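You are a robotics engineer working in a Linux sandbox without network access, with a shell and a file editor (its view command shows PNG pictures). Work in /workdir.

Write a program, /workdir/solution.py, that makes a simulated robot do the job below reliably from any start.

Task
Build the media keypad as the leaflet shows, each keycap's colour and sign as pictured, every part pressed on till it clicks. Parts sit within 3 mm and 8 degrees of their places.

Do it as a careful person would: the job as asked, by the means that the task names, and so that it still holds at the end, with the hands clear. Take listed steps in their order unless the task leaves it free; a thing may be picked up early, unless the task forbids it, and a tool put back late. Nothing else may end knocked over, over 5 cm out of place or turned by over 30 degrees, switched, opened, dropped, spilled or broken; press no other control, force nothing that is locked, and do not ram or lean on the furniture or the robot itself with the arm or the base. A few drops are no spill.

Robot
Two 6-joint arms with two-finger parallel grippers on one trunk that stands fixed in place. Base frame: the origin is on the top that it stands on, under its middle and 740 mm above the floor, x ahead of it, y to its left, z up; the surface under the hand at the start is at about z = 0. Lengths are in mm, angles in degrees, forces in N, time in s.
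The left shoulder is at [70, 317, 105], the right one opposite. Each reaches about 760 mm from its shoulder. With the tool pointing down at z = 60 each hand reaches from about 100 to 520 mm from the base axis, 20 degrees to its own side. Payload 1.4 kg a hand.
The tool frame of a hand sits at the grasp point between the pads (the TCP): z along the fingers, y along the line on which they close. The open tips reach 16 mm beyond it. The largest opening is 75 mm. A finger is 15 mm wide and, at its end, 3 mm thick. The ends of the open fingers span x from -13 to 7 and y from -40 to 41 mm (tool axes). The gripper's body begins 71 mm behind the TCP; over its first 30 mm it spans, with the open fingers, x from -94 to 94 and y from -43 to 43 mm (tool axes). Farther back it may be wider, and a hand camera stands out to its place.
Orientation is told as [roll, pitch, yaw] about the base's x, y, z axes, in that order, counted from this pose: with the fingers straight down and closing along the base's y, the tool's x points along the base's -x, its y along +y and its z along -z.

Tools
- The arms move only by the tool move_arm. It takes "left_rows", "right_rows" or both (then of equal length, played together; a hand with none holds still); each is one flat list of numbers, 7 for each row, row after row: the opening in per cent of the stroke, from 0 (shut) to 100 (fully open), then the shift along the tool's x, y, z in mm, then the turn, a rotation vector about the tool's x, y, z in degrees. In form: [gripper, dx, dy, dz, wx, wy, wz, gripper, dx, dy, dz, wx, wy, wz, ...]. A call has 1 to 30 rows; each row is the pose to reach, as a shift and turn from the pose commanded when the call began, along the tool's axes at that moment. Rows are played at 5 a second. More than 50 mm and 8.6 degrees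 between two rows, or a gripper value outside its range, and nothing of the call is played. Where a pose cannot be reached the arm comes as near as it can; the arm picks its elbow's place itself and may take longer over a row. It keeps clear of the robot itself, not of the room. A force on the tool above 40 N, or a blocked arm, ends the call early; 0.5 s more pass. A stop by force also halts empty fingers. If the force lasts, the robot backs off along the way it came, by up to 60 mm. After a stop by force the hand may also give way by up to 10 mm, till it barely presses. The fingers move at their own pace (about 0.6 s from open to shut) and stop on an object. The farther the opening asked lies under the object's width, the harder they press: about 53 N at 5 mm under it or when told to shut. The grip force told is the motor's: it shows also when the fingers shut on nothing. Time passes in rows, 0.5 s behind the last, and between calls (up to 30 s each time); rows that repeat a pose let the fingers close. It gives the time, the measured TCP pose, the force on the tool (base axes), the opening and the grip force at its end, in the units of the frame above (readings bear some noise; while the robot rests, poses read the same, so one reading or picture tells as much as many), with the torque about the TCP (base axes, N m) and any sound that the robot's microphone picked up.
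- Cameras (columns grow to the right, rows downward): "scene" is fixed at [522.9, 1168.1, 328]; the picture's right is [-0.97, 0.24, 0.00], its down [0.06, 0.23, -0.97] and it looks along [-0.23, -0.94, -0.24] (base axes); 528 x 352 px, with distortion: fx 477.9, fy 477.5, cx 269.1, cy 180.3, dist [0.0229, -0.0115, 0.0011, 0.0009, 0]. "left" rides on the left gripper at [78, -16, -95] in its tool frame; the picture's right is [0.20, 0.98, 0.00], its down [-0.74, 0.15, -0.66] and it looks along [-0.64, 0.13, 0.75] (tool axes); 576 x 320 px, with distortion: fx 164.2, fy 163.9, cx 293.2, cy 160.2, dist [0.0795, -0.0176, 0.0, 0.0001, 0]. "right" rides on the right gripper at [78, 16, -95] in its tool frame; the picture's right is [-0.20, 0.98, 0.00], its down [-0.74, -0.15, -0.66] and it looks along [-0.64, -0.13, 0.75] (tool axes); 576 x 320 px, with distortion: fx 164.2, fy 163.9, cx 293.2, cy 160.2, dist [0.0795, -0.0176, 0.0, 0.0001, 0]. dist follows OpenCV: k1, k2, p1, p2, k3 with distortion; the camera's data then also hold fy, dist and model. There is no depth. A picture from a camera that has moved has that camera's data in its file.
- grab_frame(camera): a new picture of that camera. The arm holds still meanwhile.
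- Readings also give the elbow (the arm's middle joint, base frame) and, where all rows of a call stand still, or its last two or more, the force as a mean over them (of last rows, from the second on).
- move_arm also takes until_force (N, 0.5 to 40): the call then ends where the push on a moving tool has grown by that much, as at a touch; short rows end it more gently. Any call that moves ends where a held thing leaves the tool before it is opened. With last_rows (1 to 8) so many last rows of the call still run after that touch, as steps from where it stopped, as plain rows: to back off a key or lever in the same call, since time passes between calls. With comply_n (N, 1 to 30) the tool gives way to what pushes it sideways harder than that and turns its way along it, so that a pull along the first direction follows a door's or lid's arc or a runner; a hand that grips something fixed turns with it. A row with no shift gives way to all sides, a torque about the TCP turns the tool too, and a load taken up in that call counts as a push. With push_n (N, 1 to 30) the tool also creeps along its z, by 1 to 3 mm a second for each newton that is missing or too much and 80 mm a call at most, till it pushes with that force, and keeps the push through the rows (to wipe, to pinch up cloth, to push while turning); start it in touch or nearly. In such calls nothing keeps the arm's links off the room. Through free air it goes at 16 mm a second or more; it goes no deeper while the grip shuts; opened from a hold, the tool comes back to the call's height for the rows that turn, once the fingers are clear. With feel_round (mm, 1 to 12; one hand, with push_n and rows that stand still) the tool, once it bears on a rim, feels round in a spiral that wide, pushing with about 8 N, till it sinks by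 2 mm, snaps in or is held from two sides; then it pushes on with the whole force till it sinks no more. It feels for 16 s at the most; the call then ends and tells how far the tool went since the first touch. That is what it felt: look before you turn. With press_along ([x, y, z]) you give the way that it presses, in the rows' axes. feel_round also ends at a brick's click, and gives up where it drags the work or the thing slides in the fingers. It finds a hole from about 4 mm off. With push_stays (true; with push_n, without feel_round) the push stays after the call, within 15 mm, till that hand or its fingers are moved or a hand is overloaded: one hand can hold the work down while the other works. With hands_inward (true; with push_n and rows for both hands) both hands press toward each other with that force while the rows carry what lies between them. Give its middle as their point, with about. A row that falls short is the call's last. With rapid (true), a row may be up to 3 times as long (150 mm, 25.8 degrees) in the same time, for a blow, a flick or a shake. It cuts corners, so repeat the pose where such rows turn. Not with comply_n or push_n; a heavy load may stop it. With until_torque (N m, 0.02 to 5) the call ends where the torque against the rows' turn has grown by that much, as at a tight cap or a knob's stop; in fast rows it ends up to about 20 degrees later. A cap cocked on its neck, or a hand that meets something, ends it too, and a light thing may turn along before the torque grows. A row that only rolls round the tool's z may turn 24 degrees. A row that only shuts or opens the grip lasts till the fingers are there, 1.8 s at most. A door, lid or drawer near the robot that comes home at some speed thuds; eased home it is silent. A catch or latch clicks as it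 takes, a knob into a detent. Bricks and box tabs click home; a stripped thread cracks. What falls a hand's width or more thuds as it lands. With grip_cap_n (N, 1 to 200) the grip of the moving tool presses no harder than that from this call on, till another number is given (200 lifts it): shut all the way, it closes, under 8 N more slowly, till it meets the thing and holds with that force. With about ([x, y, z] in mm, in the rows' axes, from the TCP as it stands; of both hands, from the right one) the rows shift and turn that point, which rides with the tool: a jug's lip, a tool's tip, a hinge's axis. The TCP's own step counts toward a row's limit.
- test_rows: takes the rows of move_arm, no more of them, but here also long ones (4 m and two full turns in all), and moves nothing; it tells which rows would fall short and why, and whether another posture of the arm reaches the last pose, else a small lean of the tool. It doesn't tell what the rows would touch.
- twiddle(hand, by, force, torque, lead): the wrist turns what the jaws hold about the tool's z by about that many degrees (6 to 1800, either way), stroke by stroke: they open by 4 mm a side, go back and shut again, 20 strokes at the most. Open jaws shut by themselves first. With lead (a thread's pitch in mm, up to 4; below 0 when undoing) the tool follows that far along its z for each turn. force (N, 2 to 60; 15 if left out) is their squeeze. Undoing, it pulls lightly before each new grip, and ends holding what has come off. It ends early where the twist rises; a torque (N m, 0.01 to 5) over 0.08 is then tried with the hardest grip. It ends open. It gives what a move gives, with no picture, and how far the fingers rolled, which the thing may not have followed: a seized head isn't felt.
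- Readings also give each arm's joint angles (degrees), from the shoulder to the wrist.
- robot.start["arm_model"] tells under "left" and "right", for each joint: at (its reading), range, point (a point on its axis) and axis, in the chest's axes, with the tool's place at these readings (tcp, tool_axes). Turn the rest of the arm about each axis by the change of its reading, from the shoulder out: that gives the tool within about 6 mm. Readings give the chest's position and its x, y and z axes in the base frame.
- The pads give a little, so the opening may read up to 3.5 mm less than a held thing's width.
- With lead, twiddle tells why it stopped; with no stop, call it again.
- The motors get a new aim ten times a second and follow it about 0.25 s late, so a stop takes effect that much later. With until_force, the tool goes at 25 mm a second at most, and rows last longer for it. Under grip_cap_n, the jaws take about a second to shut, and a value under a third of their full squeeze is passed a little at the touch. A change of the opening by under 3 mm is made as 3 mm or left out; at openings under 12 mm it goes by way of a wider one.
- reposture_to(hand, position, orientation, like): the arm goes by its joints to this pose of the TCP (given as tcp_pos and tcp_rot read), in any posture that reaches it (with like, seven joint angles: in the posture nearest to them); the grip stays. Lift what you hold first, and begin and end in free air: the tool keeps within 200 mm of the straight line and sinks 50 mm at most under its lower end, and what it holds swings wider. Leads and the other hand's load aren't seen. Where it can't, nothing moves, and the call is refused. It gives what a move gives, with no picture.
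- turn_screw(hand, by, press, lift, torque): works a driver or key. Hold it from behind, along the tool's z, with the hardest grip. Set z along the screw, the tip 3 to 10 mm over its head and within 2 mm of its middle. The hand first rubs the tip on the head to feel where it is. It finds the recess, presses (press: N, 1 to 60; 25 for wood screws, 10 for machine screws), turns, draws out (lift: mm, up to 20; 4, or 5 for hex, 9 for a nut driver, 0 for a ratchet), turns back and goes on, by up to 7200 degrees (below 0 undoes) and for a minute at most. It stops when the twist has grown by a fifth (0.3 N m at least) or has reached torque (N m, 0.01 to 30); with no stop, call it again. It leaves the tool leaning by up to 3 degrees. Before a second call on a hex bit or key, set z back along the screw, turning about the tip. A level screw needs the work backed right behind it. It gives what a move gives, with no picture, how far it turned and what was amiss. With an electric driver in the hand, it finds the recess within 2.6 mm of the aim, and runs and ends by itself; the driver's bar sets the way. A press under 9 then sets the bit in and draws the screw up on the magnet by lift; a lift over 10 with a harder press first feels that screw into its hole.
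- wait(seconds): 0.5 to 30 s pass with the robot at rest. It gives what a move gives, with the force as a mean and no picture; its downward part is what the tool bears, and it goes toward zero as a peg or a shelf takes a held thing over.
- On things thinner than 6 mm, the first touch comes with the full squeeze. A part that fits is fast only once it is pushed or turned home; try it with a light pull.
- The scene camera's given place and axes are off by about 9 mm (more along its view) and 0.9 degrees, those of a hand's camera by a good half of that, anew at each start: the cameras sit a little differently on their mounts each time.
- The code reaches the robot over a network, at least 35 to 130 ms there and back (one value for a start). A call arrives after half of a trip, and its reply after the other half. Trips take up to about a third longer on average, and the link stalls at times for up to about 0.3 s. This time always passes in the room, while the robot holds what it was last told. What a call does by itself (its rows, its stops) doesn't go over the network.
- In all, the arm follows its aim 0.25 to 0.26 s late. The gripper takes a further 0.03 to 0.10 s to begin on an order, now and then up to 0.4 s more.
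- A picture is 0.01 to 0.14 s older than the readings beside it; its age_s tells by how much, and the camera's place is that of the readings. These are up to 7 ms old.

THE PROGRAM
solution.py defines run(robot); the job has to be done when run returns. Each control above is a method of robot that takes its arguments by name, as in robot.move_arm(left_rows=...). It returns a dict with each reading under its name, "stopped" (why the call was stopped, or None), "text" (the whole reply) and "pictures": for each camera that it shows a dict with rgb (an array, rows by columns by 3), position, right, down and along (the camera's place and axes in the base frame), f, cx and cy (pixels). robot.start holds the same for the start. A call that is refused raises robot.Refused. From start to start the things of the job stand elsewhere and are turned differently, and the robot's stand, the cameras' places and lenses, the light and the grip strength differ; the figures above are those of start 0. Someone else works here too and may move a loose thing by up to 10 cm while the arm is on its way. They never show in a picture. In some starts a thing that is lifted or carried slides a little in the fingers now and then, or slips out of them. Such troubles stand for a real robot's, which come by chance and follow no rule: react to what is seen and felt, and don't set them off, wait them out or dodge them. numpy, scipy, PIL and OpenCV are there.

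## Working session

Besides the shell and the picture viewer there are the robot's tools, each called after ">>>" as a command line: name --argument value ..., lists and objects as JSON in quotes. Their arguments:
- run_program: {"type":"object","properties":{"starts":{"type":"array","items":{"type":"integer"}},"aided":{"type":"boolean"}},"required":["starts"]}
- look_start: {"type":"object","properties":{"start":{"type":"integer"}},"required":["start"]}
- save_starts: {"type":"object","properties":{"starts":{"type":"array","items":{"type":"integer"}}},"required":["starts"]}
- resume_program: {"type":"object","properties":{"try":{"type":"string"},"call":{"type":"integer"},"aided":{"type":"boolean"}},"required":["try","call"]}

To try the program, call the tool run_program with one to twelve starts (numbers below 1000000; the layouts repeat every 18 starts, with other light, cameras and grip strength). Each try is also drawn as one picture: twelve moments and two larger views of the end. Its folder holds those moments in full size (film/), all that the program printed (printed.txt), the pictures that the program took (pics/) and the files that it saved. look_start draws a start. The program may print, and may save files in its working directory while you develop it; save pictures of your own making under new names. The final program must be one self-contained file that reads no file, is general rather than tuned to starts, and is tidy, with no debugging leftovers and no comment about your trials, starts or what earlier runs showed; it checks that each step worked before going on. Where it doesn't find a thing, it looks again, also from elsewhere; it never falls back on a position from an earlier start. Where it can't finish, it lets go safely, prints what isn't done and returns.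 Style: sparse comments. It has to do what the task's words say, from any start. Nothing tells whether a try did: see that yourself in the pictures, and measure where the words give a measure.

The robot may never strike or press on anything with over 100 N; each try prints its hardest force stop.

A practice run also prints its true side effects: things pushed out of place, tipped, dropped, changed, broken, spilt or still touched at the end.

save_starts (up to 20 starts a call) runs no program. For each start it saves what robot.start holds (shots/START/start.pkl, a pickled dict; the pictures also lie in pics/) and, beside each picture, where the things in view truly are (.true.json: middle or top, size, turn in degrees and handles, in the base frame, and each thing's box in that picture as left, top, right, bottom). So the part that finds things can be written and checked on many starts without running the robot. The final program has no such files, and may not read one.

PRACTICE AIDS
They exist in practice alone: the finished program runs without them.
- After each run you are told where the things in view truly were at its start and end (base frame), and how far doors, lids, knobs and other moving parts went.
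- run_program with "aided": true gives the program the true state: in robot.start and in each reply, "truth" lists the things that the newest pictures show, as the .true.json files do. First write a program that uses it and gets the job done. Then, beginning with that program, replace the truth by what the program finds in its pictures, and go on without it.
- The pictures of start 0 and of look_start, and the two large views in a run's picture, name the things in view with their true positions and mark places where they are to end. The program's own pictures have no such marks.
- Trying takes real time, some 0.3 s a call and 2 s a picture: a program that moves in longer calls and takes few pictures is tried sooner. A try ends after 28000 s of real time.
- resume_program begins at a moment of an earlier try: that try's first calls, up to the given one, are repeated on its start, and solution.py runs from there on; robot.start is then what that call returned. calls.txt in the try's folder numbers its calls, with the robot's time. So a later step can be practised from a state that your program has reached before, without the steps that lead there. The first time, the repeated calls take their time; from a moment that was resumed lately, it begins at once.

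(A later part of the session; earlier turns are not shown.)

```bash
cd /workdir; cat src/a_geom.py src/b_models.py src/c_fit.py
```

```text
import copy
import itertools
import math

import cv2
import numpy as np
from scipy.spatial.transform import Rotation

X, Y, Z = np.eye(3)


def turn(vector):
    """Rotation matrix of a rotation vector in degrees."""
    return cv2.Rodrigues(np.radians(np.asarray(vector, float)))[0]


def turn_vector(R):
    return Rotation.from_matrix(R[:3, :3]).as_rotvec(degrees=True)


def frame(R=None, p=(0, 0, 0)):
    T = np.eye(4)
    if R is not None:
        T[:3, :3] = R
    T[:3, 3] = p
    return T


def shift(x, y, z):
    return frame(None, (x, y, z))


def spin(x, y, z):
    return frame(turn((x, y, z)))


DOWN = spin(0, 180, 0)


def inverse(T):
    return frame(T[:3, :3].T, -T[:3, :3].T @ T[:3, 3])


def place(T, points):
    return np.asarray(points, float) @ T[:3, :3].T + T[:3, 3]


def nudge(T, step):
    """T moved by step[:3] and turned about its own origin by step[3:], both in the outer frame."""
    return frame(turn(step[3:]) @ T[:3, :3], T[:3, 3] + step[:3])


def offset(A, B):
    """The step that takes B to A."""
    return np.r_[A[:3, 3] - B[:3, 3], turn_vector(A[:3, :3] @ B[:3, :3].T)]


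def norm(v):
    return float(np.linalg.norm(v))


def unit(v):
    return np.asarray(v, float) / max(norm(v), 1e-9)


def angle(a, b):
    return math.degrees(math.acos(np.clip(unit(a) @ unit(b), -1, 1)))


def heading(v):
    return math.degrees(math.atan2(v[1], v[0]))


def wrap(a, period=360):
    return (a + period / 2) % period - period / 2


def swing(a, b):
    """Rotation vector of the shortest turn from direction a to direction b."""
    return unit(np.cross(a, b)) * angle(a, b)


def level(T, z):
    """The pose laid flat at a height."""
    return shift(*T[:2, 3], z) @ spin(0, 0, heading(T[:3, 0]))


def squared(R):
    u, _, vt = np.linalg.svd(R)
    return u @ vt


PSF, NOISE = 0.6, 20.0
PAINT = {
    "cream": (205, 190, 155), "black": (40, 36, 31), "stem": (165, 35, 28), "glass": (35, 34, 48),
    "stripe": (215, 115, 45), "plug": (150, 135, 105), "copper": (185, 92, 22), "blue": (62, 94, 150),
    "green": (52, 118, 58), "purple": (112, 70, 128), "yellow": (205, 160, 34), "red": (165, 44, 36),
    "white": (205, 186, 160), "ink": (45, 40, 35), "chalk": (225, 205, 180),
}


class Piece:
    """A convex solid lofted through rings of points, or one flat ring."""

    def __init__(self, rings, paint, top=None):
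        rings = np.asarray(rings, float)
        count, n = rings.shape[:2]
        self.points = rings.reshape(-1, 3)
        faces = [list(range((count - 1) * n, count * n))]
        faces += [[k * n + i, k * n + (i + 1) % n, k * n + n + (i + 1) % n, k * n + n + i]
                  for k in range(count - 1) for i in range(n)]
        if count > 1:
            faces.append(list(range(n - 1, -1, -1)))
        self.edges = np.array([(a, b) for face in faces for a, b in zip(face, face[1:] + face[:1])])
        self.owner = np.repeat(np.arange(len(faces)), [len(face) for face in faces])
        self.paints = [top or paint] + [paint] * (len(faces) - 1)
        self.settle()

    def settle(self):
        self.normals = np.zeros((len(self.paints), 3))
        np.add.at(self.normals, self.owner, np.cross(*self.points[self.edges.T]))
        self.normals /= np.linalg.norm(self.normals, axis=1, keepdims=True)
        first = self.edges[np.searchsorted(self.owner, np.arange(len(self.paints))), 0]
        self.levels = (self.normals * self.points[first]).sum(1)
        self.low, self.high = self.points.min(0), self.points.max(0)
        self.regions = [(name, tuple(np.round(normal * 2))) if name in PAINT else (name, None)
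                        for name, normal in zip(self.paints, self.normals)]

    def moved(self, T):
        other = object.__new__(Piece)
        other.points, other.edges, other.owner, other.paints = place(T, self.points), self.edges, self.owner, self.paints
        other.settle()
        return other

    def distance(self, eye):
        gap = np.maximum(np.maximum(self.low - eye, eye - self.high), 0)
        return round(gap[2], 3), gap[0] ** 2 + gap[1] ** 2


class Model:
    def __init__(self, pieces):
        self.pieces = pieces
        self.corners = np.vstack([p.points for p in pieces if p.paints[0] != "mask"])
        self.radius = float(np.linalg.norm(self.corners, axis=1).max())


def oblong(z, w, d=None, at=(0, 0)):
    d = w if d is None else d
    return [(at[0] + a * w / 2, at[1] + b * d / 2, z) for a, b in ((1, 1), (-1, 1), (-1, -1), (1, -1))]


def circle(z, width, at=(0, 0), n=12):
    turns = np.arange(n) * 2 * math.pi / n
    return [(at[0] + width / 2 * math.cos(a), at[1] + width / 2 * math.sin(a), z) for a in turns]


CASE_HEIGHT, HOLDER_HEIGHT, TRAY_FLOOR = 16.8, 12.0, 4.0
HOLES = [(-23 + 19 * i, y) for y in (19.05, -19.05) for i in (-1, 0, 1)]
SLOT, SLOT_BODY, SHAFT = (38.0, 25.0), (38.0, 20.1), (38.0, -19.5)
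SOCKETS = [(-25.5 + 48 * i, y) for y in (24, -24) for i in (-1, 0, 1)]
SIGNS = {"blue": (180, "skip"), "green": (0, "plain"), "purple": (0, "skip"),
         "yellow": (-90, "plain"), "red": (90, "eject"), "white": (90, "plain")}


def switch_model():
    return Model([Piece([oblong(-6.2, 10.5), oblong(-4.4, 13.5), oblong(0, 13.5)], "black"),
                  Piece([oblong(0, 15.6), oblong(2.8, 15.6), oblong(6.4, 12.5)], "cream"),
                  Piece([oblong(6.4, 6.4), oblong(6.67, 6.4)], "stem"),
                  Piece([oblong(6.67, 4.1, 1.24), oblong(10, 4.1, 1.24)], "stem"),
                  Piece([oblong(6.67, 1.24, 4.1), oblong(10, 1.24, 4.1)], "stem")])


def cap_model(colour):
    direction, sign = SIGNS[colour]
    width, length, at, bar = {"plain": (7.7, 6.0, 0, None), "skip": (7.05, 4.4, -0.37, (1.65, 3.0)),
                              "eject": (7.5, 4.7, 1.87, (1.84, -2.34))}[sign]
    rings = [[(at + length / 2, 0, 0), (at - length / 2, width / 2, 0), (at - length / 2, -width / 2, 0)]]
    rings += [oblong(0, bar[0], width, (bar[1], 0))] if bar else []
    ink = "ink" if colour in ("white", "yellow") else "chalk"
    marks = [Piece([place(shift(0, 0, 9.92) @ spin(0, 0, direction), ring)], ink) for ring in rings]
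    return Model([Piece([oblong(0, 18), oblong(4.4, 18), oblong(9.9, 15.05)], colour)] + marks)


def display_model():
    return Model([Piece([oblong(0, 34, 20), oblong(9.8, 34, 20), oblong(10.4, 32.8, 18.8)], "black"),
                  Piece([oblong(10.42, 28.5, 11.7, (0, 2.5))], "glass"),
                  Piece([oblong(10.4, 28, 2.1, (0, -7)), oblong(10.8, 28, 2.1, (0, -7))], "stripe"),
                  Piece([oblong(z, 10.8 - less, 2.4 - less, (0, 4.9)) for z, less in ((-6.6, 0.8), (-5.1, 0), (0, 0))],
                        "plug")])


def knob_model():
    return Model([Piece([circle(0, 22, n=16), circle(13.3, 22, n=16), circle(14.8, 19.6, n=16)], "copper")])


def case_model(extra=()):
    """The plate's openings only: its glossy rim shows no steady edge."""
    pieces = [Piece([oblong(-1, 140, 100)], "mask"), Piece([oblong(-0.5, 116, 66, (0, 3))], "plate"),
              Piece([oblong(0.01, 11.2, 2.8, SLOT)], "black"),
              Piece([circle(0, 13, SHAFT), circle(14, 9, SHAFT)], "mask")]
    return Model(pieces + [Piece([oblong(0.01, 13.5, at=at)], "hole") for at in HOLES] + list(extra))


def holder_model():
    pieces = [Piece([oblong(-14, 212, 108), oblong(-6, 204, 100)], "mask"),
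              Piece([oblong(-6, 204, 100), oblong(0, 204, 100)], "side", top="top"),
              Piece([oblong(0.01, 11.2, 2.8, (72, 5.1))], "black")]
    return Model(pieces + [Piece([oblong(0.01, 14, at=at)], "hole") for at in SOCKETS])


FINGER = np.array([(-52, -64, 8, 3.3, 24.9, 3.8), (-25, -41.2, 8.45, 1.36, 12.8, 2.26),
                   (-5, -22, 6.9, 0.26, 6.9, 0.34), (16, -4.2, 7.9, 0, 2.77, 0)])


def finger_pieces(width, paint="finger", more=0.0):
    """Both fingers in the hand's frame, as wedges from the root to the tip."""
    sections = FINGER.copy()
    sections[-1, 0] += more
    pieces = []
    for side in (1, -1):
        rings = [[(x, side * (width / 2 + y), z) for x, y in (
            (front + more, outer + more), (back - more, rear + 1 + more), (back - more, rear - more),
            (front + more, inner - more))][::side] for z, back, front, inner, outer, rear in sections]
        pieces += [Piece(pair, paint) for pair in zip(rings, rings[1:])]
    return pieces + [Piece([oblong(-90, 20, 130 + width, (10, 0)), oblong(-50, 20, 130 + width, (10, 0))], "mask")]


def blur(image, sigma):
    return cv2.GaussianBlur(image, (0, 0), sigma, borderType=cv2.BORDER_REPLICATE)


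def ramp(value, low, high):
    return np.clip((value - low) / (high - low), 0, 1)


def local_colour(rgb, weight, sigma):
    """The colours of the weighted pixels, spread smoothly over the whole patch."""
    both = np.dstack([rgb * weight[..., None], weight])
    h, w = weight.shape
    wide = blur(cv2.resize(both, (w // 3 + 1, h // 3 + 1), interpolation=cv2.INTER_AREA), sigma)
    mix = blur(both, sigma) + 0.02 * cv2.resize(wide, (w, h)) + 1e-4 * both.mean((0, 1))
    return mix[..., :3] / (mix[..., 3:] + 1e-12)


class Lens:
    def __init__(self, picture):
        self.f, self.centre = picture["f"], np.array([picture["cx"], picture["cy"]])
        self.focal = np.array([picture["f"], picture.get("fy", picture["f"])])
        self.dist = np.asarray(picture.get("dist", np.zeros(5)), float)
        self.shape = picture["rgb"].shape[:2]
        pixels = np.dstack(np.meshgrid(np.arange(self.shape[1]), np.arange(self.shape[0])))
        goal = (pixels - self.centre) / self.focal
        xy = goal.copy()
        for _ in range(25):
            xy += goal - self.distort(xy)
        self.rays = np.dstack([xy, np.ones(self.shape)]).astype(np.float32)
        self.reach = 1.1 * float(np.linalg.norm(xy, axis=2).max())

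    def distort(self, xy):
        k1, k2, p1, p2, k3 = self.dist
        x, y = xy[..., 0], xy[..., 1]
        r = x * x + y * y
        gain = 1 + r * (k1 + r * (k2 + r * k3))
        return np.stack([x * gain + 2 * p1 * x * y + p2 * (r + 2 * x * x),
                         y * gain + 2 * p2 * x * y + p1 * (r + 2 * y * y)], -1)

    def project(self, points):
        xy = points[..., :2] / np.maximum(points[..., 2:], 1.0)
        beyond = np.maximum(np.linalg.norm(xy, axis=-1, keepdims=True) / self.reach, 1)
        return self.distort(xy / beyond) * beyond * self.focal + self.centre


class Patch:
    """The part of a picture in which a model is compared with what is seen."""

    def __init__(self, view, model, around, scale, ground):
        self.view, self.model, self.scale = view, model, scale
        uv, margin = view.pixels(around), 5 + 4 * scale
        size = np.array(view.lens.shape[::-1])
        self.origin = np.clip(np.floor(uv.min(0)) - margin, 0, size - 8 * scale).astype(int)
        end = np.clip(np.ceil(uv.max(0)) + margin, self.origin + 8 * scale, size).astype(int)
        self.size = (end - self.origin) // scale
        self.rgb, self.rays = self.cut(view.rgb), self.cut(view.lens.rays)
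        self.valid = self.cut(view.valid) > 0.99
        self.bare, self.suited = np.minimum(sum(self.cut(view.looks[look]) for look in ground), 1), {}
        self.ground = self.valid & (self.bare > 0.8)
        if self.ground.mean() < 0.15:
            self.ground = self.valid
        self.sigma = math.hypot(PSF / scale, 0.5) if scale > 1 else PSF
        if scale > 1:
            self.rgb = blur(self.rgb, 0.5)

    def cut(self, image):
        (x, y), (w, h), k = self.origin, self.size, self.scale
        part = np.ascontiguousarray(image[y:y + h * k, x:x + w * k], np.float32)
        return cv2.resize(part, (int(w), int(h)), interpolation=cv2.INTER_AREA) if k > 1 else part

    def draw(self, pose):
        """Each region's share of each pixel, and the inverse depth."""
        model, lens = self.model, self.view.lens
        T = inverse(self.view.pose) @ pose
        eye = inverse(T)[:3, 3]
        clear = np.ones(self.size[::-1], np.float32)
        depth = np.zeros_like(clear)
        shares = {}
        for piece in sorted(model.pieces, key=lambda p: p.distance(eye)):
            gaps = piece.normals @ eye - piece.levels
            front = np.flatnonzero(gaps > 0.05)
            points = place(T, piece.points)
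            uv = (lens.project(points) - self.origin + 0.5) / self.scale - 0.5
            x0, y0 = np.maximum(np.floor(uv.min(0)).astype(int) - 2, 0)
            x1, y1 = np.minimum(np.ceil(uv.max(0)).astype(int) + 3, self.size)
            if x1 <= x0 or y1 <= y0 or not len(front) or points[:, 2].max() < 5:
                continue
            box = np.s_[y0:y1, x0:x1]
            rays = self.rays[box].reshape(-1, 3).T
            edges = np.flatnonzero(gaps[piece.owner] > 0.05)
            planes = np.cross(points[piece.edges[edges, 1]], points[piece.edges[edges, 0]])
            planes *= lens.f / self.scale / (np.linalg.norm(planes[:, :2], axis=1, keepdims=True) + 1e-9)
            outside = np.clip(0.5 - planes.astype(np.float32) @ rays, 0, 1)
            cover = np.maximum(1 - (piece.owner[edges] == front[:, None]).astype(np.float32) @ outside, 0)
            total = cover.sum(0)
            cover *= clear[box].ravel() / np.maximum(total, 1)
            slopes = (-(piece.normals[front] @ T[:3, :3].T) / gaps[front, None]).astype(np.float32)
            near, far = 1 / np.maximum([points[:, 2].min(), points[:, 2].max()], 20)
            depth[box] += (np.clip(slopes @ rays, far, near) * cover).sum(0).reshape(y1 - y0, -1)
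            clear[box] *= 1 - np.minimum(total, 1).reshape(y1 - y0, -1)
            for face, part in zip(front, cover):
                region = piece.regions[face]
                if region not in shares:
                    shares[region] = np.zeros_like(clear)
                shares[region][box] += part.reshape(y1 - y0, -1)
        return shares, clear, depth

    def compare(self, pose):
        """The misfit of each pixel, its weight, the synthetic picture and the inverse depth."""
        shares, clear, depth = self.draw(pose)
        clear = blur(clear, self.sigma)
        shares = {region: blur(share, self.sigma) for region, share in shares.items()}
        weight = self.valid.astype(np.float32)
        for region in [r for r in shares if r[0] == "mask"]:
            weight *= shares.pop(region) < 0.03
        drawn = clear[..., None] * local_colour(self.rgb, weight * self.ground * (clear > 0.93), 2.0)
        for region in [r for r in shares if r[1] is None]:
            share = shares.pop(region)
            drawn += share[..., None] * local_colour(self.rgb, weight * (share > 0.9), 1.5)
        strain, self.colours = 0.0, {}
        inside = (clear < 0.99) & (weight > 0)
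        if shares and inside.any():
            names = list(shares)
            stack = np.stack([shares[name] for name in names], -1)
            colours, strain = paint(names, stack[inside], (self.rgb - drawn)[inside], self.view.light, self.scale)
            drawn += stack @ colours
            self.colours = dict(zip(names, colours))
        self.inside, self.strain = inside, strain
        return self.rgb - drawn, weight, drawn, blur(depth, 1.5) / (blur(1 - clear, 1.3) + 1e-6), clear

    def suits(self, name):
        """For each pixel: 1 where it has a material's colour, less where another, -1 where it is ground."""
        if name not in self.suited:
            colour = np.array(PAINT[name], np.float32)
            shade = np.clip(self.rgb @ colour / (colour @ colour), 0.45, 1.5)[..., None]
            apart = np.linalg.norm(self.rgb - shade * colour, axis=2) / (np.linalg.norm(self.rgb, axis=2) + 50)
            alike = ramp(-apart, -0.3, -0.1)
            doubtful = alike * {"stripe": 1, "white": 0.7}.get(name, 0)
            self.suited[name] = ((1 - self.bare) * (1.1 * alike - 0.1) + self.bare * (doubtful - 1)) * self.valid
        return self.suited[name]

    def slide(self, pose, reach):
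        """The best match of the model's colours within some pixels, and the shift that gives it."""
        shares = {}
        for (name, _), share in self.draw(pose)[0].items():
            shares[name] = shares.get(name, 0) + share
        scores = sum(cv2.matchTemplate(np.pad(self.suits(name), reach), share, cv2.TM_CCORR)
                     for name, share in shares.items()) + np.zeros((2 * reach + 1,) * 2)
        return scores.max(), (np.array(np.unravel_index(scores.argmax(), scores.shape)[::-1]) - reach) * self.scale

    def merit(self, pose):
        """How well the model's colours suit, less what stands out around it."""
        covered = 1 - self.draw(pose)[1]
        rim = (blur(covered, 3.0) > 0.03) & (blur(covered, 1.0) < 0.03) & self.valid
        return self.slide(pose, 0)[0] / ((covered * (0.3 + 0.7 * self.valid)).sum() + 5) - (1 - self.bare)[rim].sum() / (rim.sum() + 1)

    def equations(self, pose, soft):
        misfit, weight, drawn, depth, clear = self.compare(pose)
        error = (misfit ** 2).sum(2) / soft ** 2
        self.cost = float((weight * np.log1p(np.minimum(error, 8))).sum() + self.strain / soft ** 2)
        self.area = float(self.inside.sum())
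        self.misfit = math.sqrt(float(np.minimum(error, 8)[self.inside].sum()) / max(self.area, 1)) * soft
        gu, gv = (cv2.Sobel(drawn, cv2.CV_32F, a, 1 - a, ksize=1, scale=0.5) for a in (1, 0))
        use = (clear < 0.98) & (weight > 0) & ((gu ** 2 + gv ** 2).sum(2) > 4)
        rays, near = self.rays[use], np.clip(depth[use], 1e-3, 0.05)[:, None]
        R, p = self.view.pose[:3, :3], self.view.pose[:3, 3]
        arm = (rays / near) @ R.T + p - pose[:3, 3]
        rates = []
        for axis in (0, 1):
            pull = (R[:, axis] - rays[:, axis:axis + 1] * R[:, 2]) * near * self.view.lens.f / self.scale
            rates.append(np.hstack([pull, np.radians(np.cross(arm, pull))]))
        J = -(gu[use][..., None] * rates[0][:, None] + gv[use][..., None] * rates[1][:, None])
        w = (1 / (1 + error[use]) / NOISE ** 2)[:, None, None]
        J, weighted = J.reshape(-1, 6), (J * w).reshape(-1, 6)
        return weighted.T @ J, weighted.T @ misfit[use].ravel()


def paint(regions, shares, seen, light, scale):
    """Face colours that explain the pixels best while staying near their materials' colours."""
    n = len(regions)
    base = np.array([PAINT[name] for name, _ in regions], float) * light
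    same = np.array([[a[0] == b[0] for b in regions] for a in regions], float)
    shade = np.einsum("ia,jb->iajb", base, base) * (0.35 ** 2 * same + 0.25 ** 2 * np.eye(n))[:, None, :, None]
    tint = 0.1 * np.linalg.norm(base, axis=1) / 2 + 6
    spread = shade.reshape(3 * n, 3 * n) + np.kron(np.outer(tint, tint) * (same + 0.3 * np.eye(n)), np.eye(3))
    stiffness = np.linalg.inv(spread) * (2 * NOISE / scale) ** 2
    gram = (shares.T @ shares).astype(float)
    change = np.linalg.solve(np.kron(gram, np.eye(3)) + stiffness, (shares.T @ seen - gram @ base).ravel())
    return (base + change.reshape(n, 3)).astype(np.float32), float(change @ stiffness @ change)


class Fit:
    """The pose of a model that matches one or more views best, near a guess."""

    def __init__(self, model, views, guess, slack, plan=((2, 4), (1, 8)), prior=None, around=None, ground=()):
        self.pose = guess
        prior = guess if prior is None else prior
        slack = np.repeat(slack, 3) if len(slack) == 2 else np.asarray(slack)
        stiffness = np.diag(1.0 / slack ** 2) if slack.ndim == 1 else slack
        for scale, rounds in plan:
            points = place(self.pose, model.corners) if around is None else around
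            patches = [Patch(view, model, points, scale, ground) for view in views]
            for left in range(rounds, -1, -1):
                parts = [patch.equations(self.pose, 50 if scale > 1 else 30) for patch in patches]
                self.information = sum(part[0] for part in parts)
                pull = sum(part[1] for part in parts) + stiffness @ offset(prior, self.pose)
                step = np.linalg.solve(self.information + stiffness + 0.03 * np.eye(6), pull)
                if not left or max(norm(step[:3]), norm(step[3:]) * model.radius / 57) < 0.03 * scale ** 2:
                    break
                self.pose = nudge(self.pose, step * min(1.3, 4 * scale / norm(step[:3]), 12 / norm(step[3:])))
        self.patches = patches
        self.cost = sum(patch.cost for patch in patches)
        self.area = sum(patch.area for patch in patches)
        self.misfit = max(patch.misfit for patch in patches)
        self.doubt = np.sqrt(np.diag(np.linalg.inv(self.information + 1e-4 * np.eye(6))))
```

```bash
cd /workdir; cat src/d_arm.py src/d_view.py src/e_hand.py
```

```text
class Arm:
    """Kinematics of the left arm, from the robot's own description."""

    JOINTS = [0, 1, 3, 4, 5, 6]

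    def __init__(self, start):
        model, chest = start["arm_model"]["left"], np.array(start["chest position"])
        self.rest, self.limits, self.points, self.axes = (
            np.array(model[key], float)[self.JOINTS] for key in ("at", "range", "point", "axis"))
        self.points += chest
        self.axes /= np.linalg.norm(self.axes, axis=1, keepdims=True)
        self.tool = frame(squared(np.array(model["tool_axes"]).T), model["tcp"] + chest)
        self.root = self.points[0] * (1, 1, 0)
        gap = self.points[4] - self.points[5]
        self.wrist = place(inverse(self.tool), self.points[5] + self.axes[5] * (gap @ self.axes[5]))
        self.length = np.linalg.norm(np.diff([*self.points[1:4], place(self.tool, self.wrist)], axis=0), axis=1).sum()

    def chain(self, q):
        """The tool's pose, and a point and the direction of each joint's axis."""
        R, t = np.eye(3), np.zeros(3)
        points, axes = np.empty((6, 3)), np.empty((6, 3))
        for i, step in enumerate(self.axes * (q - self.rest)[:, None]):
            points[i], axes[i] = R @ self.points[i] + t, R @ self.axes[i]
            R = R @ turn(step)
            t = points[i] - R @ self.points[i]
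        return frame(R, t) @ self.tool, points, axes

    def pose(self, q):
        return self.chain(q)[0]

    def rates(self, q, point=None):
        """The tool's pose, and how a point on it shifts and turns for a degree of each joint."""
        T, points, axes = self.chain(q)
        return T, np.vstack([np.radians(np.cross(axes, (T[:3, 3] if point is None else point) - points)).T, axes.T])

    def solve(self, T, near=None):
        """Joint angles for a pose, or None if it lies beyond the arm's length."""
        if norm(place(T, self.wrist) - self.points[1]) > self.length:
            return None
        if near is None:
            swung = heading(place(T, self.wrist) - self.root) - heading(place(self.tool, self.wrist) - self.root)
            near = np.array([self.rest[0] + wrap(swung) * self.axes[0, 2], 35, 120, 50, 90, 0])
            near[5] = turn_vector(T[:3, :3] @ self.pose(near)[:3, :3].T) @ self.chain(near)[2][5]
        q = np.array(near, float)
        for _ in range(25):
            now, J = self.rates(q)
            error = offset(T, now)
            if norm(error) < 0.01:
                q[5] = wrap(q[5])
                return q
            step = np.linalg.solve(J.T @ J + 1e-4 * np.eye(6), J.T @ error)
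            q += step * min(1, 25 / np.abs(step).max())
        return None

    def room(self, q):
        """Degrees left to the nearest joint limit."""
        return -99 if q is None else float(np.minimum(q - self.limits[:, 0], self.limits[:, 1] - q).min())

    def weight(self, q):
        """Gravity's torque at each joint."""
        T, p, axes = self.chain(q)
        centres = np.array([(p[1] + p[2]) / 2, (p[2] + p[3]) / 2, p[3], p[5], place(T, (-44, 0, -95))])
        loads = np.triu(np.ones((6, 5)), -1) * [1.4, 1.0, 0.5, 0.4, 0.7] * 9.81e-3
        return (np.cross(loads @ centres - loads.sum(1)[:, None] * p, -Z) * axes).sum(1)


TABLE = np.array([130, 152, 114], np.float32)


def tones(rgb):
    r, g, b = np.moveaxis(rgb, -1, 0) + 6
    return (r - g) / (r + g), (g - b) / (g + b), (r + g + b) / 3


class View:
    """A picture with its colours balanced on the table's green, and what each pixel looks like."""

    def __init__(self, picture, lens=None, balance=None):
        self.lens, self.light = lens or Lens(picture), 1.0
        self.pose = frame(squared(np.c_[picture["right"], picture["down"], picture["along"]]), picture["position"])
        self.rgb = picture["rgb"].astype(np.float32)
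        soft = blur(self.rgb, 1.0)
        r, g, b = soft.transpose(2, 0, 1)
        green = (g > r * 0.99) & (g > b * 1.12) & (g < r * 1.5) & (g > 45)
        if balance is None:
            balance = TABLE / np.median(soft[green], 0) if green.any() else np.ones(3, np.float32)
        elif green.mean() > 0.12:
            balance = 0.8 * balance + 0.2 * TABLE / np.median(soft[green], 0)
        self.balance = balance
        self.rgb *= balance
        self.valid = np.ones(self.lens.shape, np.float32)
        warm, yellowish, bright = tones(blur(self.rgb, 0.6))
        table = ramp(-warm, 0.005, 0.045) * ramp(yellowish, 0.03, 0.08) * ramp(warm, -0.17, -0.12)
        orange = ramp(warm, 0.18, 0.26) * ramp(yellowish, 0.1, 0.2)
        grey = ramp(-abs(warm - 0.02), -0.1, -0.06) * ramp(-abs(yellowish - 0.06), -0.14, -0.08) * (1 - table)
        high = cv2.morphologyEx(bright, cv2.MORPH_CLOSE, np.ones((25, 25), np.uint8))
        usual = cv2.medianBlur(np.clip(bright, 0, 255).astype(np.uint8), 61)
        white = grey * ramp(bright / usual, 1.1, 1.3)
        self.looks = {"table": table * ramp(bright, 30, 45), "orange": orange * ramp(bright, 30, 45), "white": white,
                      "grey": grey * ramp(bright, 55, 85), "tray": (grey - white) * ramp(bright, 40, 60),
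                      "paper": grey * ramp(bright, 130, 230), "dark": ramp(1 - bright / high, 0.15, 0.55),
                      "black": ramp(-bright, -110, -80) * (1 - orange) * (1 - table)}
        for name in ("blue", "green", "purple", "yellow", "red"):
            own = tones(np.array(PAINT[name], np.float32))
            self.looks[name] = ramp(-np.hypot(warm - own[0], yellowish - own[1]), -0.26, -0.14) * ramp(bright, 30, 45)
        self.looks["copper"] = ramp(warm, 0.1, 0.15) * ramp(yellowish, 0.18, 0.26)
        self.looks["other"] = np.maximum(1 - table - orange, 0)

    def pixels(self, points):
        return self.lens.project(place(inverse(self.pose), points))

    def beneath(self, pixel, height):
        """The point at that height which a pixel shows."""
        ray = self.pose[:3, :3] @ cv2.getRectSubPix(self.lens.rays, (1, 1), tuple(map(float, pixel)))[0, 0]
        return self.pose[:3, 3] + ray * (height - self.pose[2, 3]) / min(ray[2], -0.05)

    def shows(self, points):
        """The share of the points that are in the picture and not behind the fingers."""
        return float(self.sample(self.valid, np.array(points)[None]).mean())

    def sample(self, image, points):
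        """The image's values at a grid of points; zero outside the picture."""
        uv = self.pixels(points).astype(np.float32)
        return cv2.remap(image, uv[..., 0], uv[..., 1], cv2.INTER_LINEAR)

    def outline(self, pieces, pose):
        """Marks the pixels that the pieces cover."""
        mask = np.zeros(self.lens.shape, np.uint8)
        for piece in pieces:
            a, b = piece.points[piece.edges.T]
            uv = self.pixels(place(pose, np.vstack([a, (a + b) / 2])))
            cv2.fillConvexPoly(mask, cv2.convexHull(np.clip(uv * 16, -3e4, 3e4).astype(np.int32)), 1, shift=4)
        return mask

    def hide(self, pieces, pose, margin=0):
        self.valid = self.valid * (1 - cv2.dilate(self.outline(pieces, pose), np.ones((2 * margin + 1,) * 2, np.uint8)))


def border(z, w, d, count=6):
    corners = np.array(oblong(z, w, d))
    return np.vstack([np.linspace(a, b, count, endpoint=False) for a, b in zip(corners, np.roll(corners, 1, 0))])


def search(views, probes, centre, radius, cell, yaws, keep=1):
    """The places on the table where probes (look, weight, points) fit the views best, with scores up to 1."""
    pad = int(max(np.linalg.norm(np.array(points)[:, :2], axis=1).max() for _, _, points in probes) / cell) + 2
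    half = int(radius / cell)
    steps = np.arange(-half - pad, half + pad + 1) * cell
    x, y = np.meshgrid(centre[0] + steps, centre[1] + steps, indexing="ij")
    maps, seen, taps = {}, {}, []
    for look, weight, points in probes:
        for point in points:
            z = round(point[2])
            if (look, z) not in maps:
                grid = np.dstack([x, y, np.full_like(x, z)])
                if z not in seen:
                    seen[z] = sum(v.sample(v.valid, grid) for v in views)
                total = sum(v.sample((2 * v.looks[look] - 1) * v.valid, grid) for v in views)
                maps[look, z] = blur(total / np.maximum(seen[z], 1), 0.5), np.minimum(seen[z], 1)
            taps.append((*maps[look, z], weight / len(points), point))
    size, spots = 2 * half + 1, np.array([tap[3] for tap in taps])
    scores, whole = np.zeros((len(yaws), size, size), np.float32), sum(abs(weight) for _, weight, _ in probes)
    for score, yaw in zip(scores, yaws):
        shown = np.zeros_like(score)
        for (image, mask, weight, _), (i, j, _) in zip(taps, np.round(place(spin(0, 0, yaw), spots) / cell).astype(int) + pad):
            score += weight * image[i:i + size, j:j + size]
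            shown += abs(weight) * mask[i:i + size, j:j + size]
        score /= 0.25 * whole + 0.75 * np.maximum(shown, 0.3 * whole)
    found = []
    for _ in range(keep):
        k, i, j = np.unravel_index(scores.argmax(), scores.shape)
        found.append((float(scores[k, i, j]), shift(x[i + pad, 0], y[0, j + pad], 0) @ spin(0, 0, yaws[k])))
        near = int(14 / cell)
        scores[:, max(i - near, 0):i + near + 1, max(j - near, 0):j + near + 1] = -1
    return found
PLAY = np.array([0.2, 0.48, 0.43, 0.2, 0.23, 0.23])


class Gauge:
    """Learns from flat things on the table how the true arm differs from its readings."""

    def __init__(self, arm):
        self.arm, self.marks = arm, {}
        self.state = np.r_[np.zeros(12), 0.16, 0, 0, 0, 0.12, 0.06, -1, 0, -1.3, 0, 0, 0]
        self.spread = np.diag(np.r_[0, [2.0] * 5, 0, 0.12, 0.12, 0.3, 0.3, 0, 0.05, 0, 0, 0.03, 0.05, 0.04,
                                    [1.5] * 3, [0.3] * 3] ** 2)

    def bend(self, q, side):
        return self.state[:6] + self.state[6:12] * self.arm.weight(q) - self.state[12:18] * side

    def flange(self):
        return nudge(np.eye(4), self.state[18:24])

    def hand(self, q, side):
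        return self.arm.pose(q + self.bend(q, side)) @ self.flange()

    def mark(self, name):
        x, y, z, yaw = self.state[self.marks[name]]
        return shift(x, y, z) @ spin(0, 0, yaw)

    def loosen(self, name, mm, degrees):
        index = self.marks[name]
        self.spread[index, index] += np.array([mm, mm, 0, degrees]) ** 2

    def rates(self, q, side, point):
        """How each unknown shifts and turns the hand at a point, and how each joint does."""
        hand, J = self.hand(q, side), self.arm.rates(q + self.bend(q, side), point)[1]
        R, H = hand[:3, :3], np.zeros((6, len(self.state)))
        H[:, :18] = np.hstack([J, J * self.arm.weight(q), -J * side])
        H[:3, 18:21], H[3:, 21:24] = R, R
        H[:3, 21:24] = np.radians(np.cross(R.T, point - hand[:3, 3])).T
        return H, J

    def touch(self, q, side, point, height):
        """Learns that a point of the hand is at a known height."""
        h = self.rates(q, side, point)[0][2]
        gain = self.spread @ h / (h @ self.spread @ h + 0.7 ** 2)
        self.state = self.state + gain * (height - point[2])
        self.spread -= np.outer(gain, h @ self.spread)

    def learn(self, name, height, view, fit):
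        seen = inverse(view.hand) @ fit.pose
        if name not in self.marks:
            self.marks[name] = np.arange(4) + len(self.state)
            self.state = np.r_[self.state, fit.pose[:2, 3], height, heading(fit.pose[:3, 0])]
            self.spread = np.pad(self.spread, (0, 4))
            self.spread[self.marks[name], self.marks[name]] = np.array([100, 100, 0.3, 30]) ** 2
        before, q, side = self.state.copy(), view.q, view.side
        for _ in range(3):
            pose = self.hand(q, side) @ seen
            H, J = self.rates(q, side, pose[:3, 3])
            H[[0, 1, 2, 5], self.marks[name]] = -1
            noise = 4 * np.linalg.inv(fit.information + 1e-3 * np.eye(6)) + 0.07 ** 2 * J @ J.T
            noise += np.diag(np.repeat([0.4, 0.15], 3) ** 2)
            surprise = offset(self.mark(name), pose) + H @ (self.state - before)
            total = H @ self.spread @ H.T + noise
            gain = self.spread @ H.T @ np.linalg.inv(total)
            self.state = before + gain @ surprise
        self.spread -= gain @ total @ gain.T
        return math.sqrt(surprise @ np.linalg.solve(total, surprise))


class Hand:
    """The left hand: where it truly is, how to move it, and what its camera sees."""

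    def __init__(self, robot):
        self.robot, self.arm = robot, Arm(robot.start)
        self.gauge = Gauge(self.arm)
        self.q, self.lag, self.side, self.opening = self.arm.rest, np.zeros(6), np.zeros(6), 75.0
        self.blocked, self.snapped = False, False
        self.note(robot.start, self.q)
        view = View(robot.start["pictures"]["left"])
        self.lens, self.balance, self.mount = view.lens, None, None
        self.drawn_mount = inverse(self.arm.pose(self.q)) @ view.pose

    def note(self, reply, aim, plain=True, touching=False):
        R = Rotation.from_euler("xyz", reply["left_tcp_rot"], degrees=True).as_matrix() @ np.diag([-1.0, 1, -1])
        self.reply, self.width = reply, reply["left_width"]
        self.force = np.array(reply.get("left_mean force") or reply["left_force"])
        self.blocked = plain and not reply.get("stopped") and (touching or self.force[2] > 2.5)
        self.snapped |= any(sound in str(reply.get("heard")) for sound in ("snap", "click"))
        self.follow(frame(R, reply["left_tcp_pos"]), np.array(reply["left_joint angles"])[Arm.JOINTS], aim)

    def follow(self, tool, rough, aim):
        q = self.arm.solve(tool, rough)
        q = rough if q is None or np.abs(q - rough).max() > 1 else q
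        self.side = np.clip(self.side + (q - self.q) / 0.15, -1, 1)
        trail = np.where(np.abs(q - self.q) > 0.15, np.sign(q - self.q), aim - q)
        self.q, self.lag = q, aim - q if self.blocked else np.clip(trail, -PLAY, PLAY)

    @property
    def pose(self):
        return self.gauge.hand(self.q, self.side)

    def joints(self, pose, near=None):
        """The readings at which the hand is at that pose, or None."""
        q = self.arm.solve(pose @ inverse(self.gauge.flange()), near)
        return None if q is None else q - self.gauge.bend(q, 0)

    def send(self, aims, touching=False, **options):
        for first in range(0, len(aims), 30):
            origin = inverse(self.arm.pose(self.q + self.lag))
            steps = [origin @ self.arm.pose(aim) for aim in aims[first:first + 30]]
            rows = [float(v) for step in steps for v in (self.opening / 0.75, *step[:3, 3], *turn_vector(step))]
            reply = self.robot.move_arm(left_rows=rows, **options)
            self.note(reply, aims[first:first + 30][-1], "push_n" not in options, touching)
            if self.reply["stopped"]:
                return False
        return True

    def aims(self, stations, stride):
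        """Commands that lead through these joint angles, leading each joint by its play."""
        aims, last = [self.q + self.lag], self.q - self.gauge.state[12:18] * self.side
        for q in stations:
            way = np.where(np.abs(q - last) > 0.04, np.sign(q - last), 0)
            lead = way * (PLAY + self.gauge.state[12:18])
            still = np.clip(aims[-1], last - 1.5 * PLAY, last + 1.5 * PLAY)
            start, aim = np.where(way, last + lead, still), np.where(way, q + lead, still)
            steps = [self.arm.rates(between)[1] @ (aim - start) for between in np.linspace(start, aim, 3)]
            count = int(max(max(norm(step[:3]) / stride, norm(step[3:]) / 6.5) for step in steps)) + 1
            aims += list(np.linspace(start, aim, count + 1)[1:])
            last = np.where(way, q, last)
        return aims[1:]

    def go(self, poses, stride=30, rest=0, **options):
        stations = [self.joints(pose) for pose in poses]
        if any(self.arm.room(q) < 0 for q in stations):
            return False
        aims = self.aims(stations, stride)
        return self.send(aims + aims[-1:] * rest, **options)

    def creep(self, pose, point, weights):
        """The small step of the fewest joints, and the fewest reversals, that brings a point of the hand there."""
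        now, slack = self.pose, self.gauge.state[12:18]
        J = self.arm.rates(self.q + self.gauge.bend(self.q, self.side), place(now, point))[1] * weights[:, None]
        error = offset(pose @ shift(*point), now @ shift(*point)) * weights
        options = []
        for used in itertools.product((0, 1), repeat=6):
            A = J * used
            step = np.linalg.solve(A.T @ A + 0.05 * np.eye(6), A.T @ error)
            way = np.sign(step)
            lead = (way * (PLAY + slack) - self.lag - slack * self.side) * used
            risk = np.linalg.norm(J, axis=0) * (0.25 * np.abs(lead) + 0.02 * np.array(used))
            options.append((norm(A @ step - error) ** 2 + norm(risk) ** 2, step + lead))
        return self.q + self.lag + min(options, key=lambda option: option[0])[1]

    def settle(self, pose, sideways=0.6, upright=1.0, tries=6, point=(2, 0, 16)):
        """Creeps up on a pose until a point of the hand is where it belongs."""
        weights = np.array([1, 1, sideways / upright, 0.6, 0.6, 0.6])
        for _ in range(tries):
            error = offset(pose @ shift(*point), self.pose @ shift(*point))
            if norm(error[:2]) < sideways and abs(error[2]) < upright and norm(error[3:]) < 1.5:
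                return True
            if not (self.go([pose]) if norm(error) > 12 else self.send([self.creep(pose, point, weights)])):
                break
        return False

    def stay(self, rows, **options):
        return self.send([self.q + self.lag] * rows, **options)

    def grip(self, opening):
        self.opening = opening
        self.stay(3)

    def look(self):
        view = View(self.robot.grab_frame(camera="left")["pictures"]["left"], self.lens, self.balance)
        self.follow(view.pose @ inverse(self.drawn_mount), self.q, self.q + self.lag)
        view.q, view.side, self.balance = self.q, self.side, view.balance
        if self.mount is None:
            self.find_fingers(view)
        self.locate(view).hide(finger_pieces(self.width, more=1.0), view.hand)
        return view

    def locate(self, view):
        view.hand = self.gauge.hand(view.q, view.side)
        view.pose = view.hand @ self.mount
        return view

    def find_fingers(self, view):
        """Measures where the camera sits on the hand."""
        view.pose = self.drawn_mount
        fit = Fit(Model(finger_pieces(self.width)), [view], np.eye(4), (5, 0.1), ((8, 8), (4, 8), (2, 6), (1, 8)))
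        self.mount = inverse(fit.pose) @ self.drawn_mount
```

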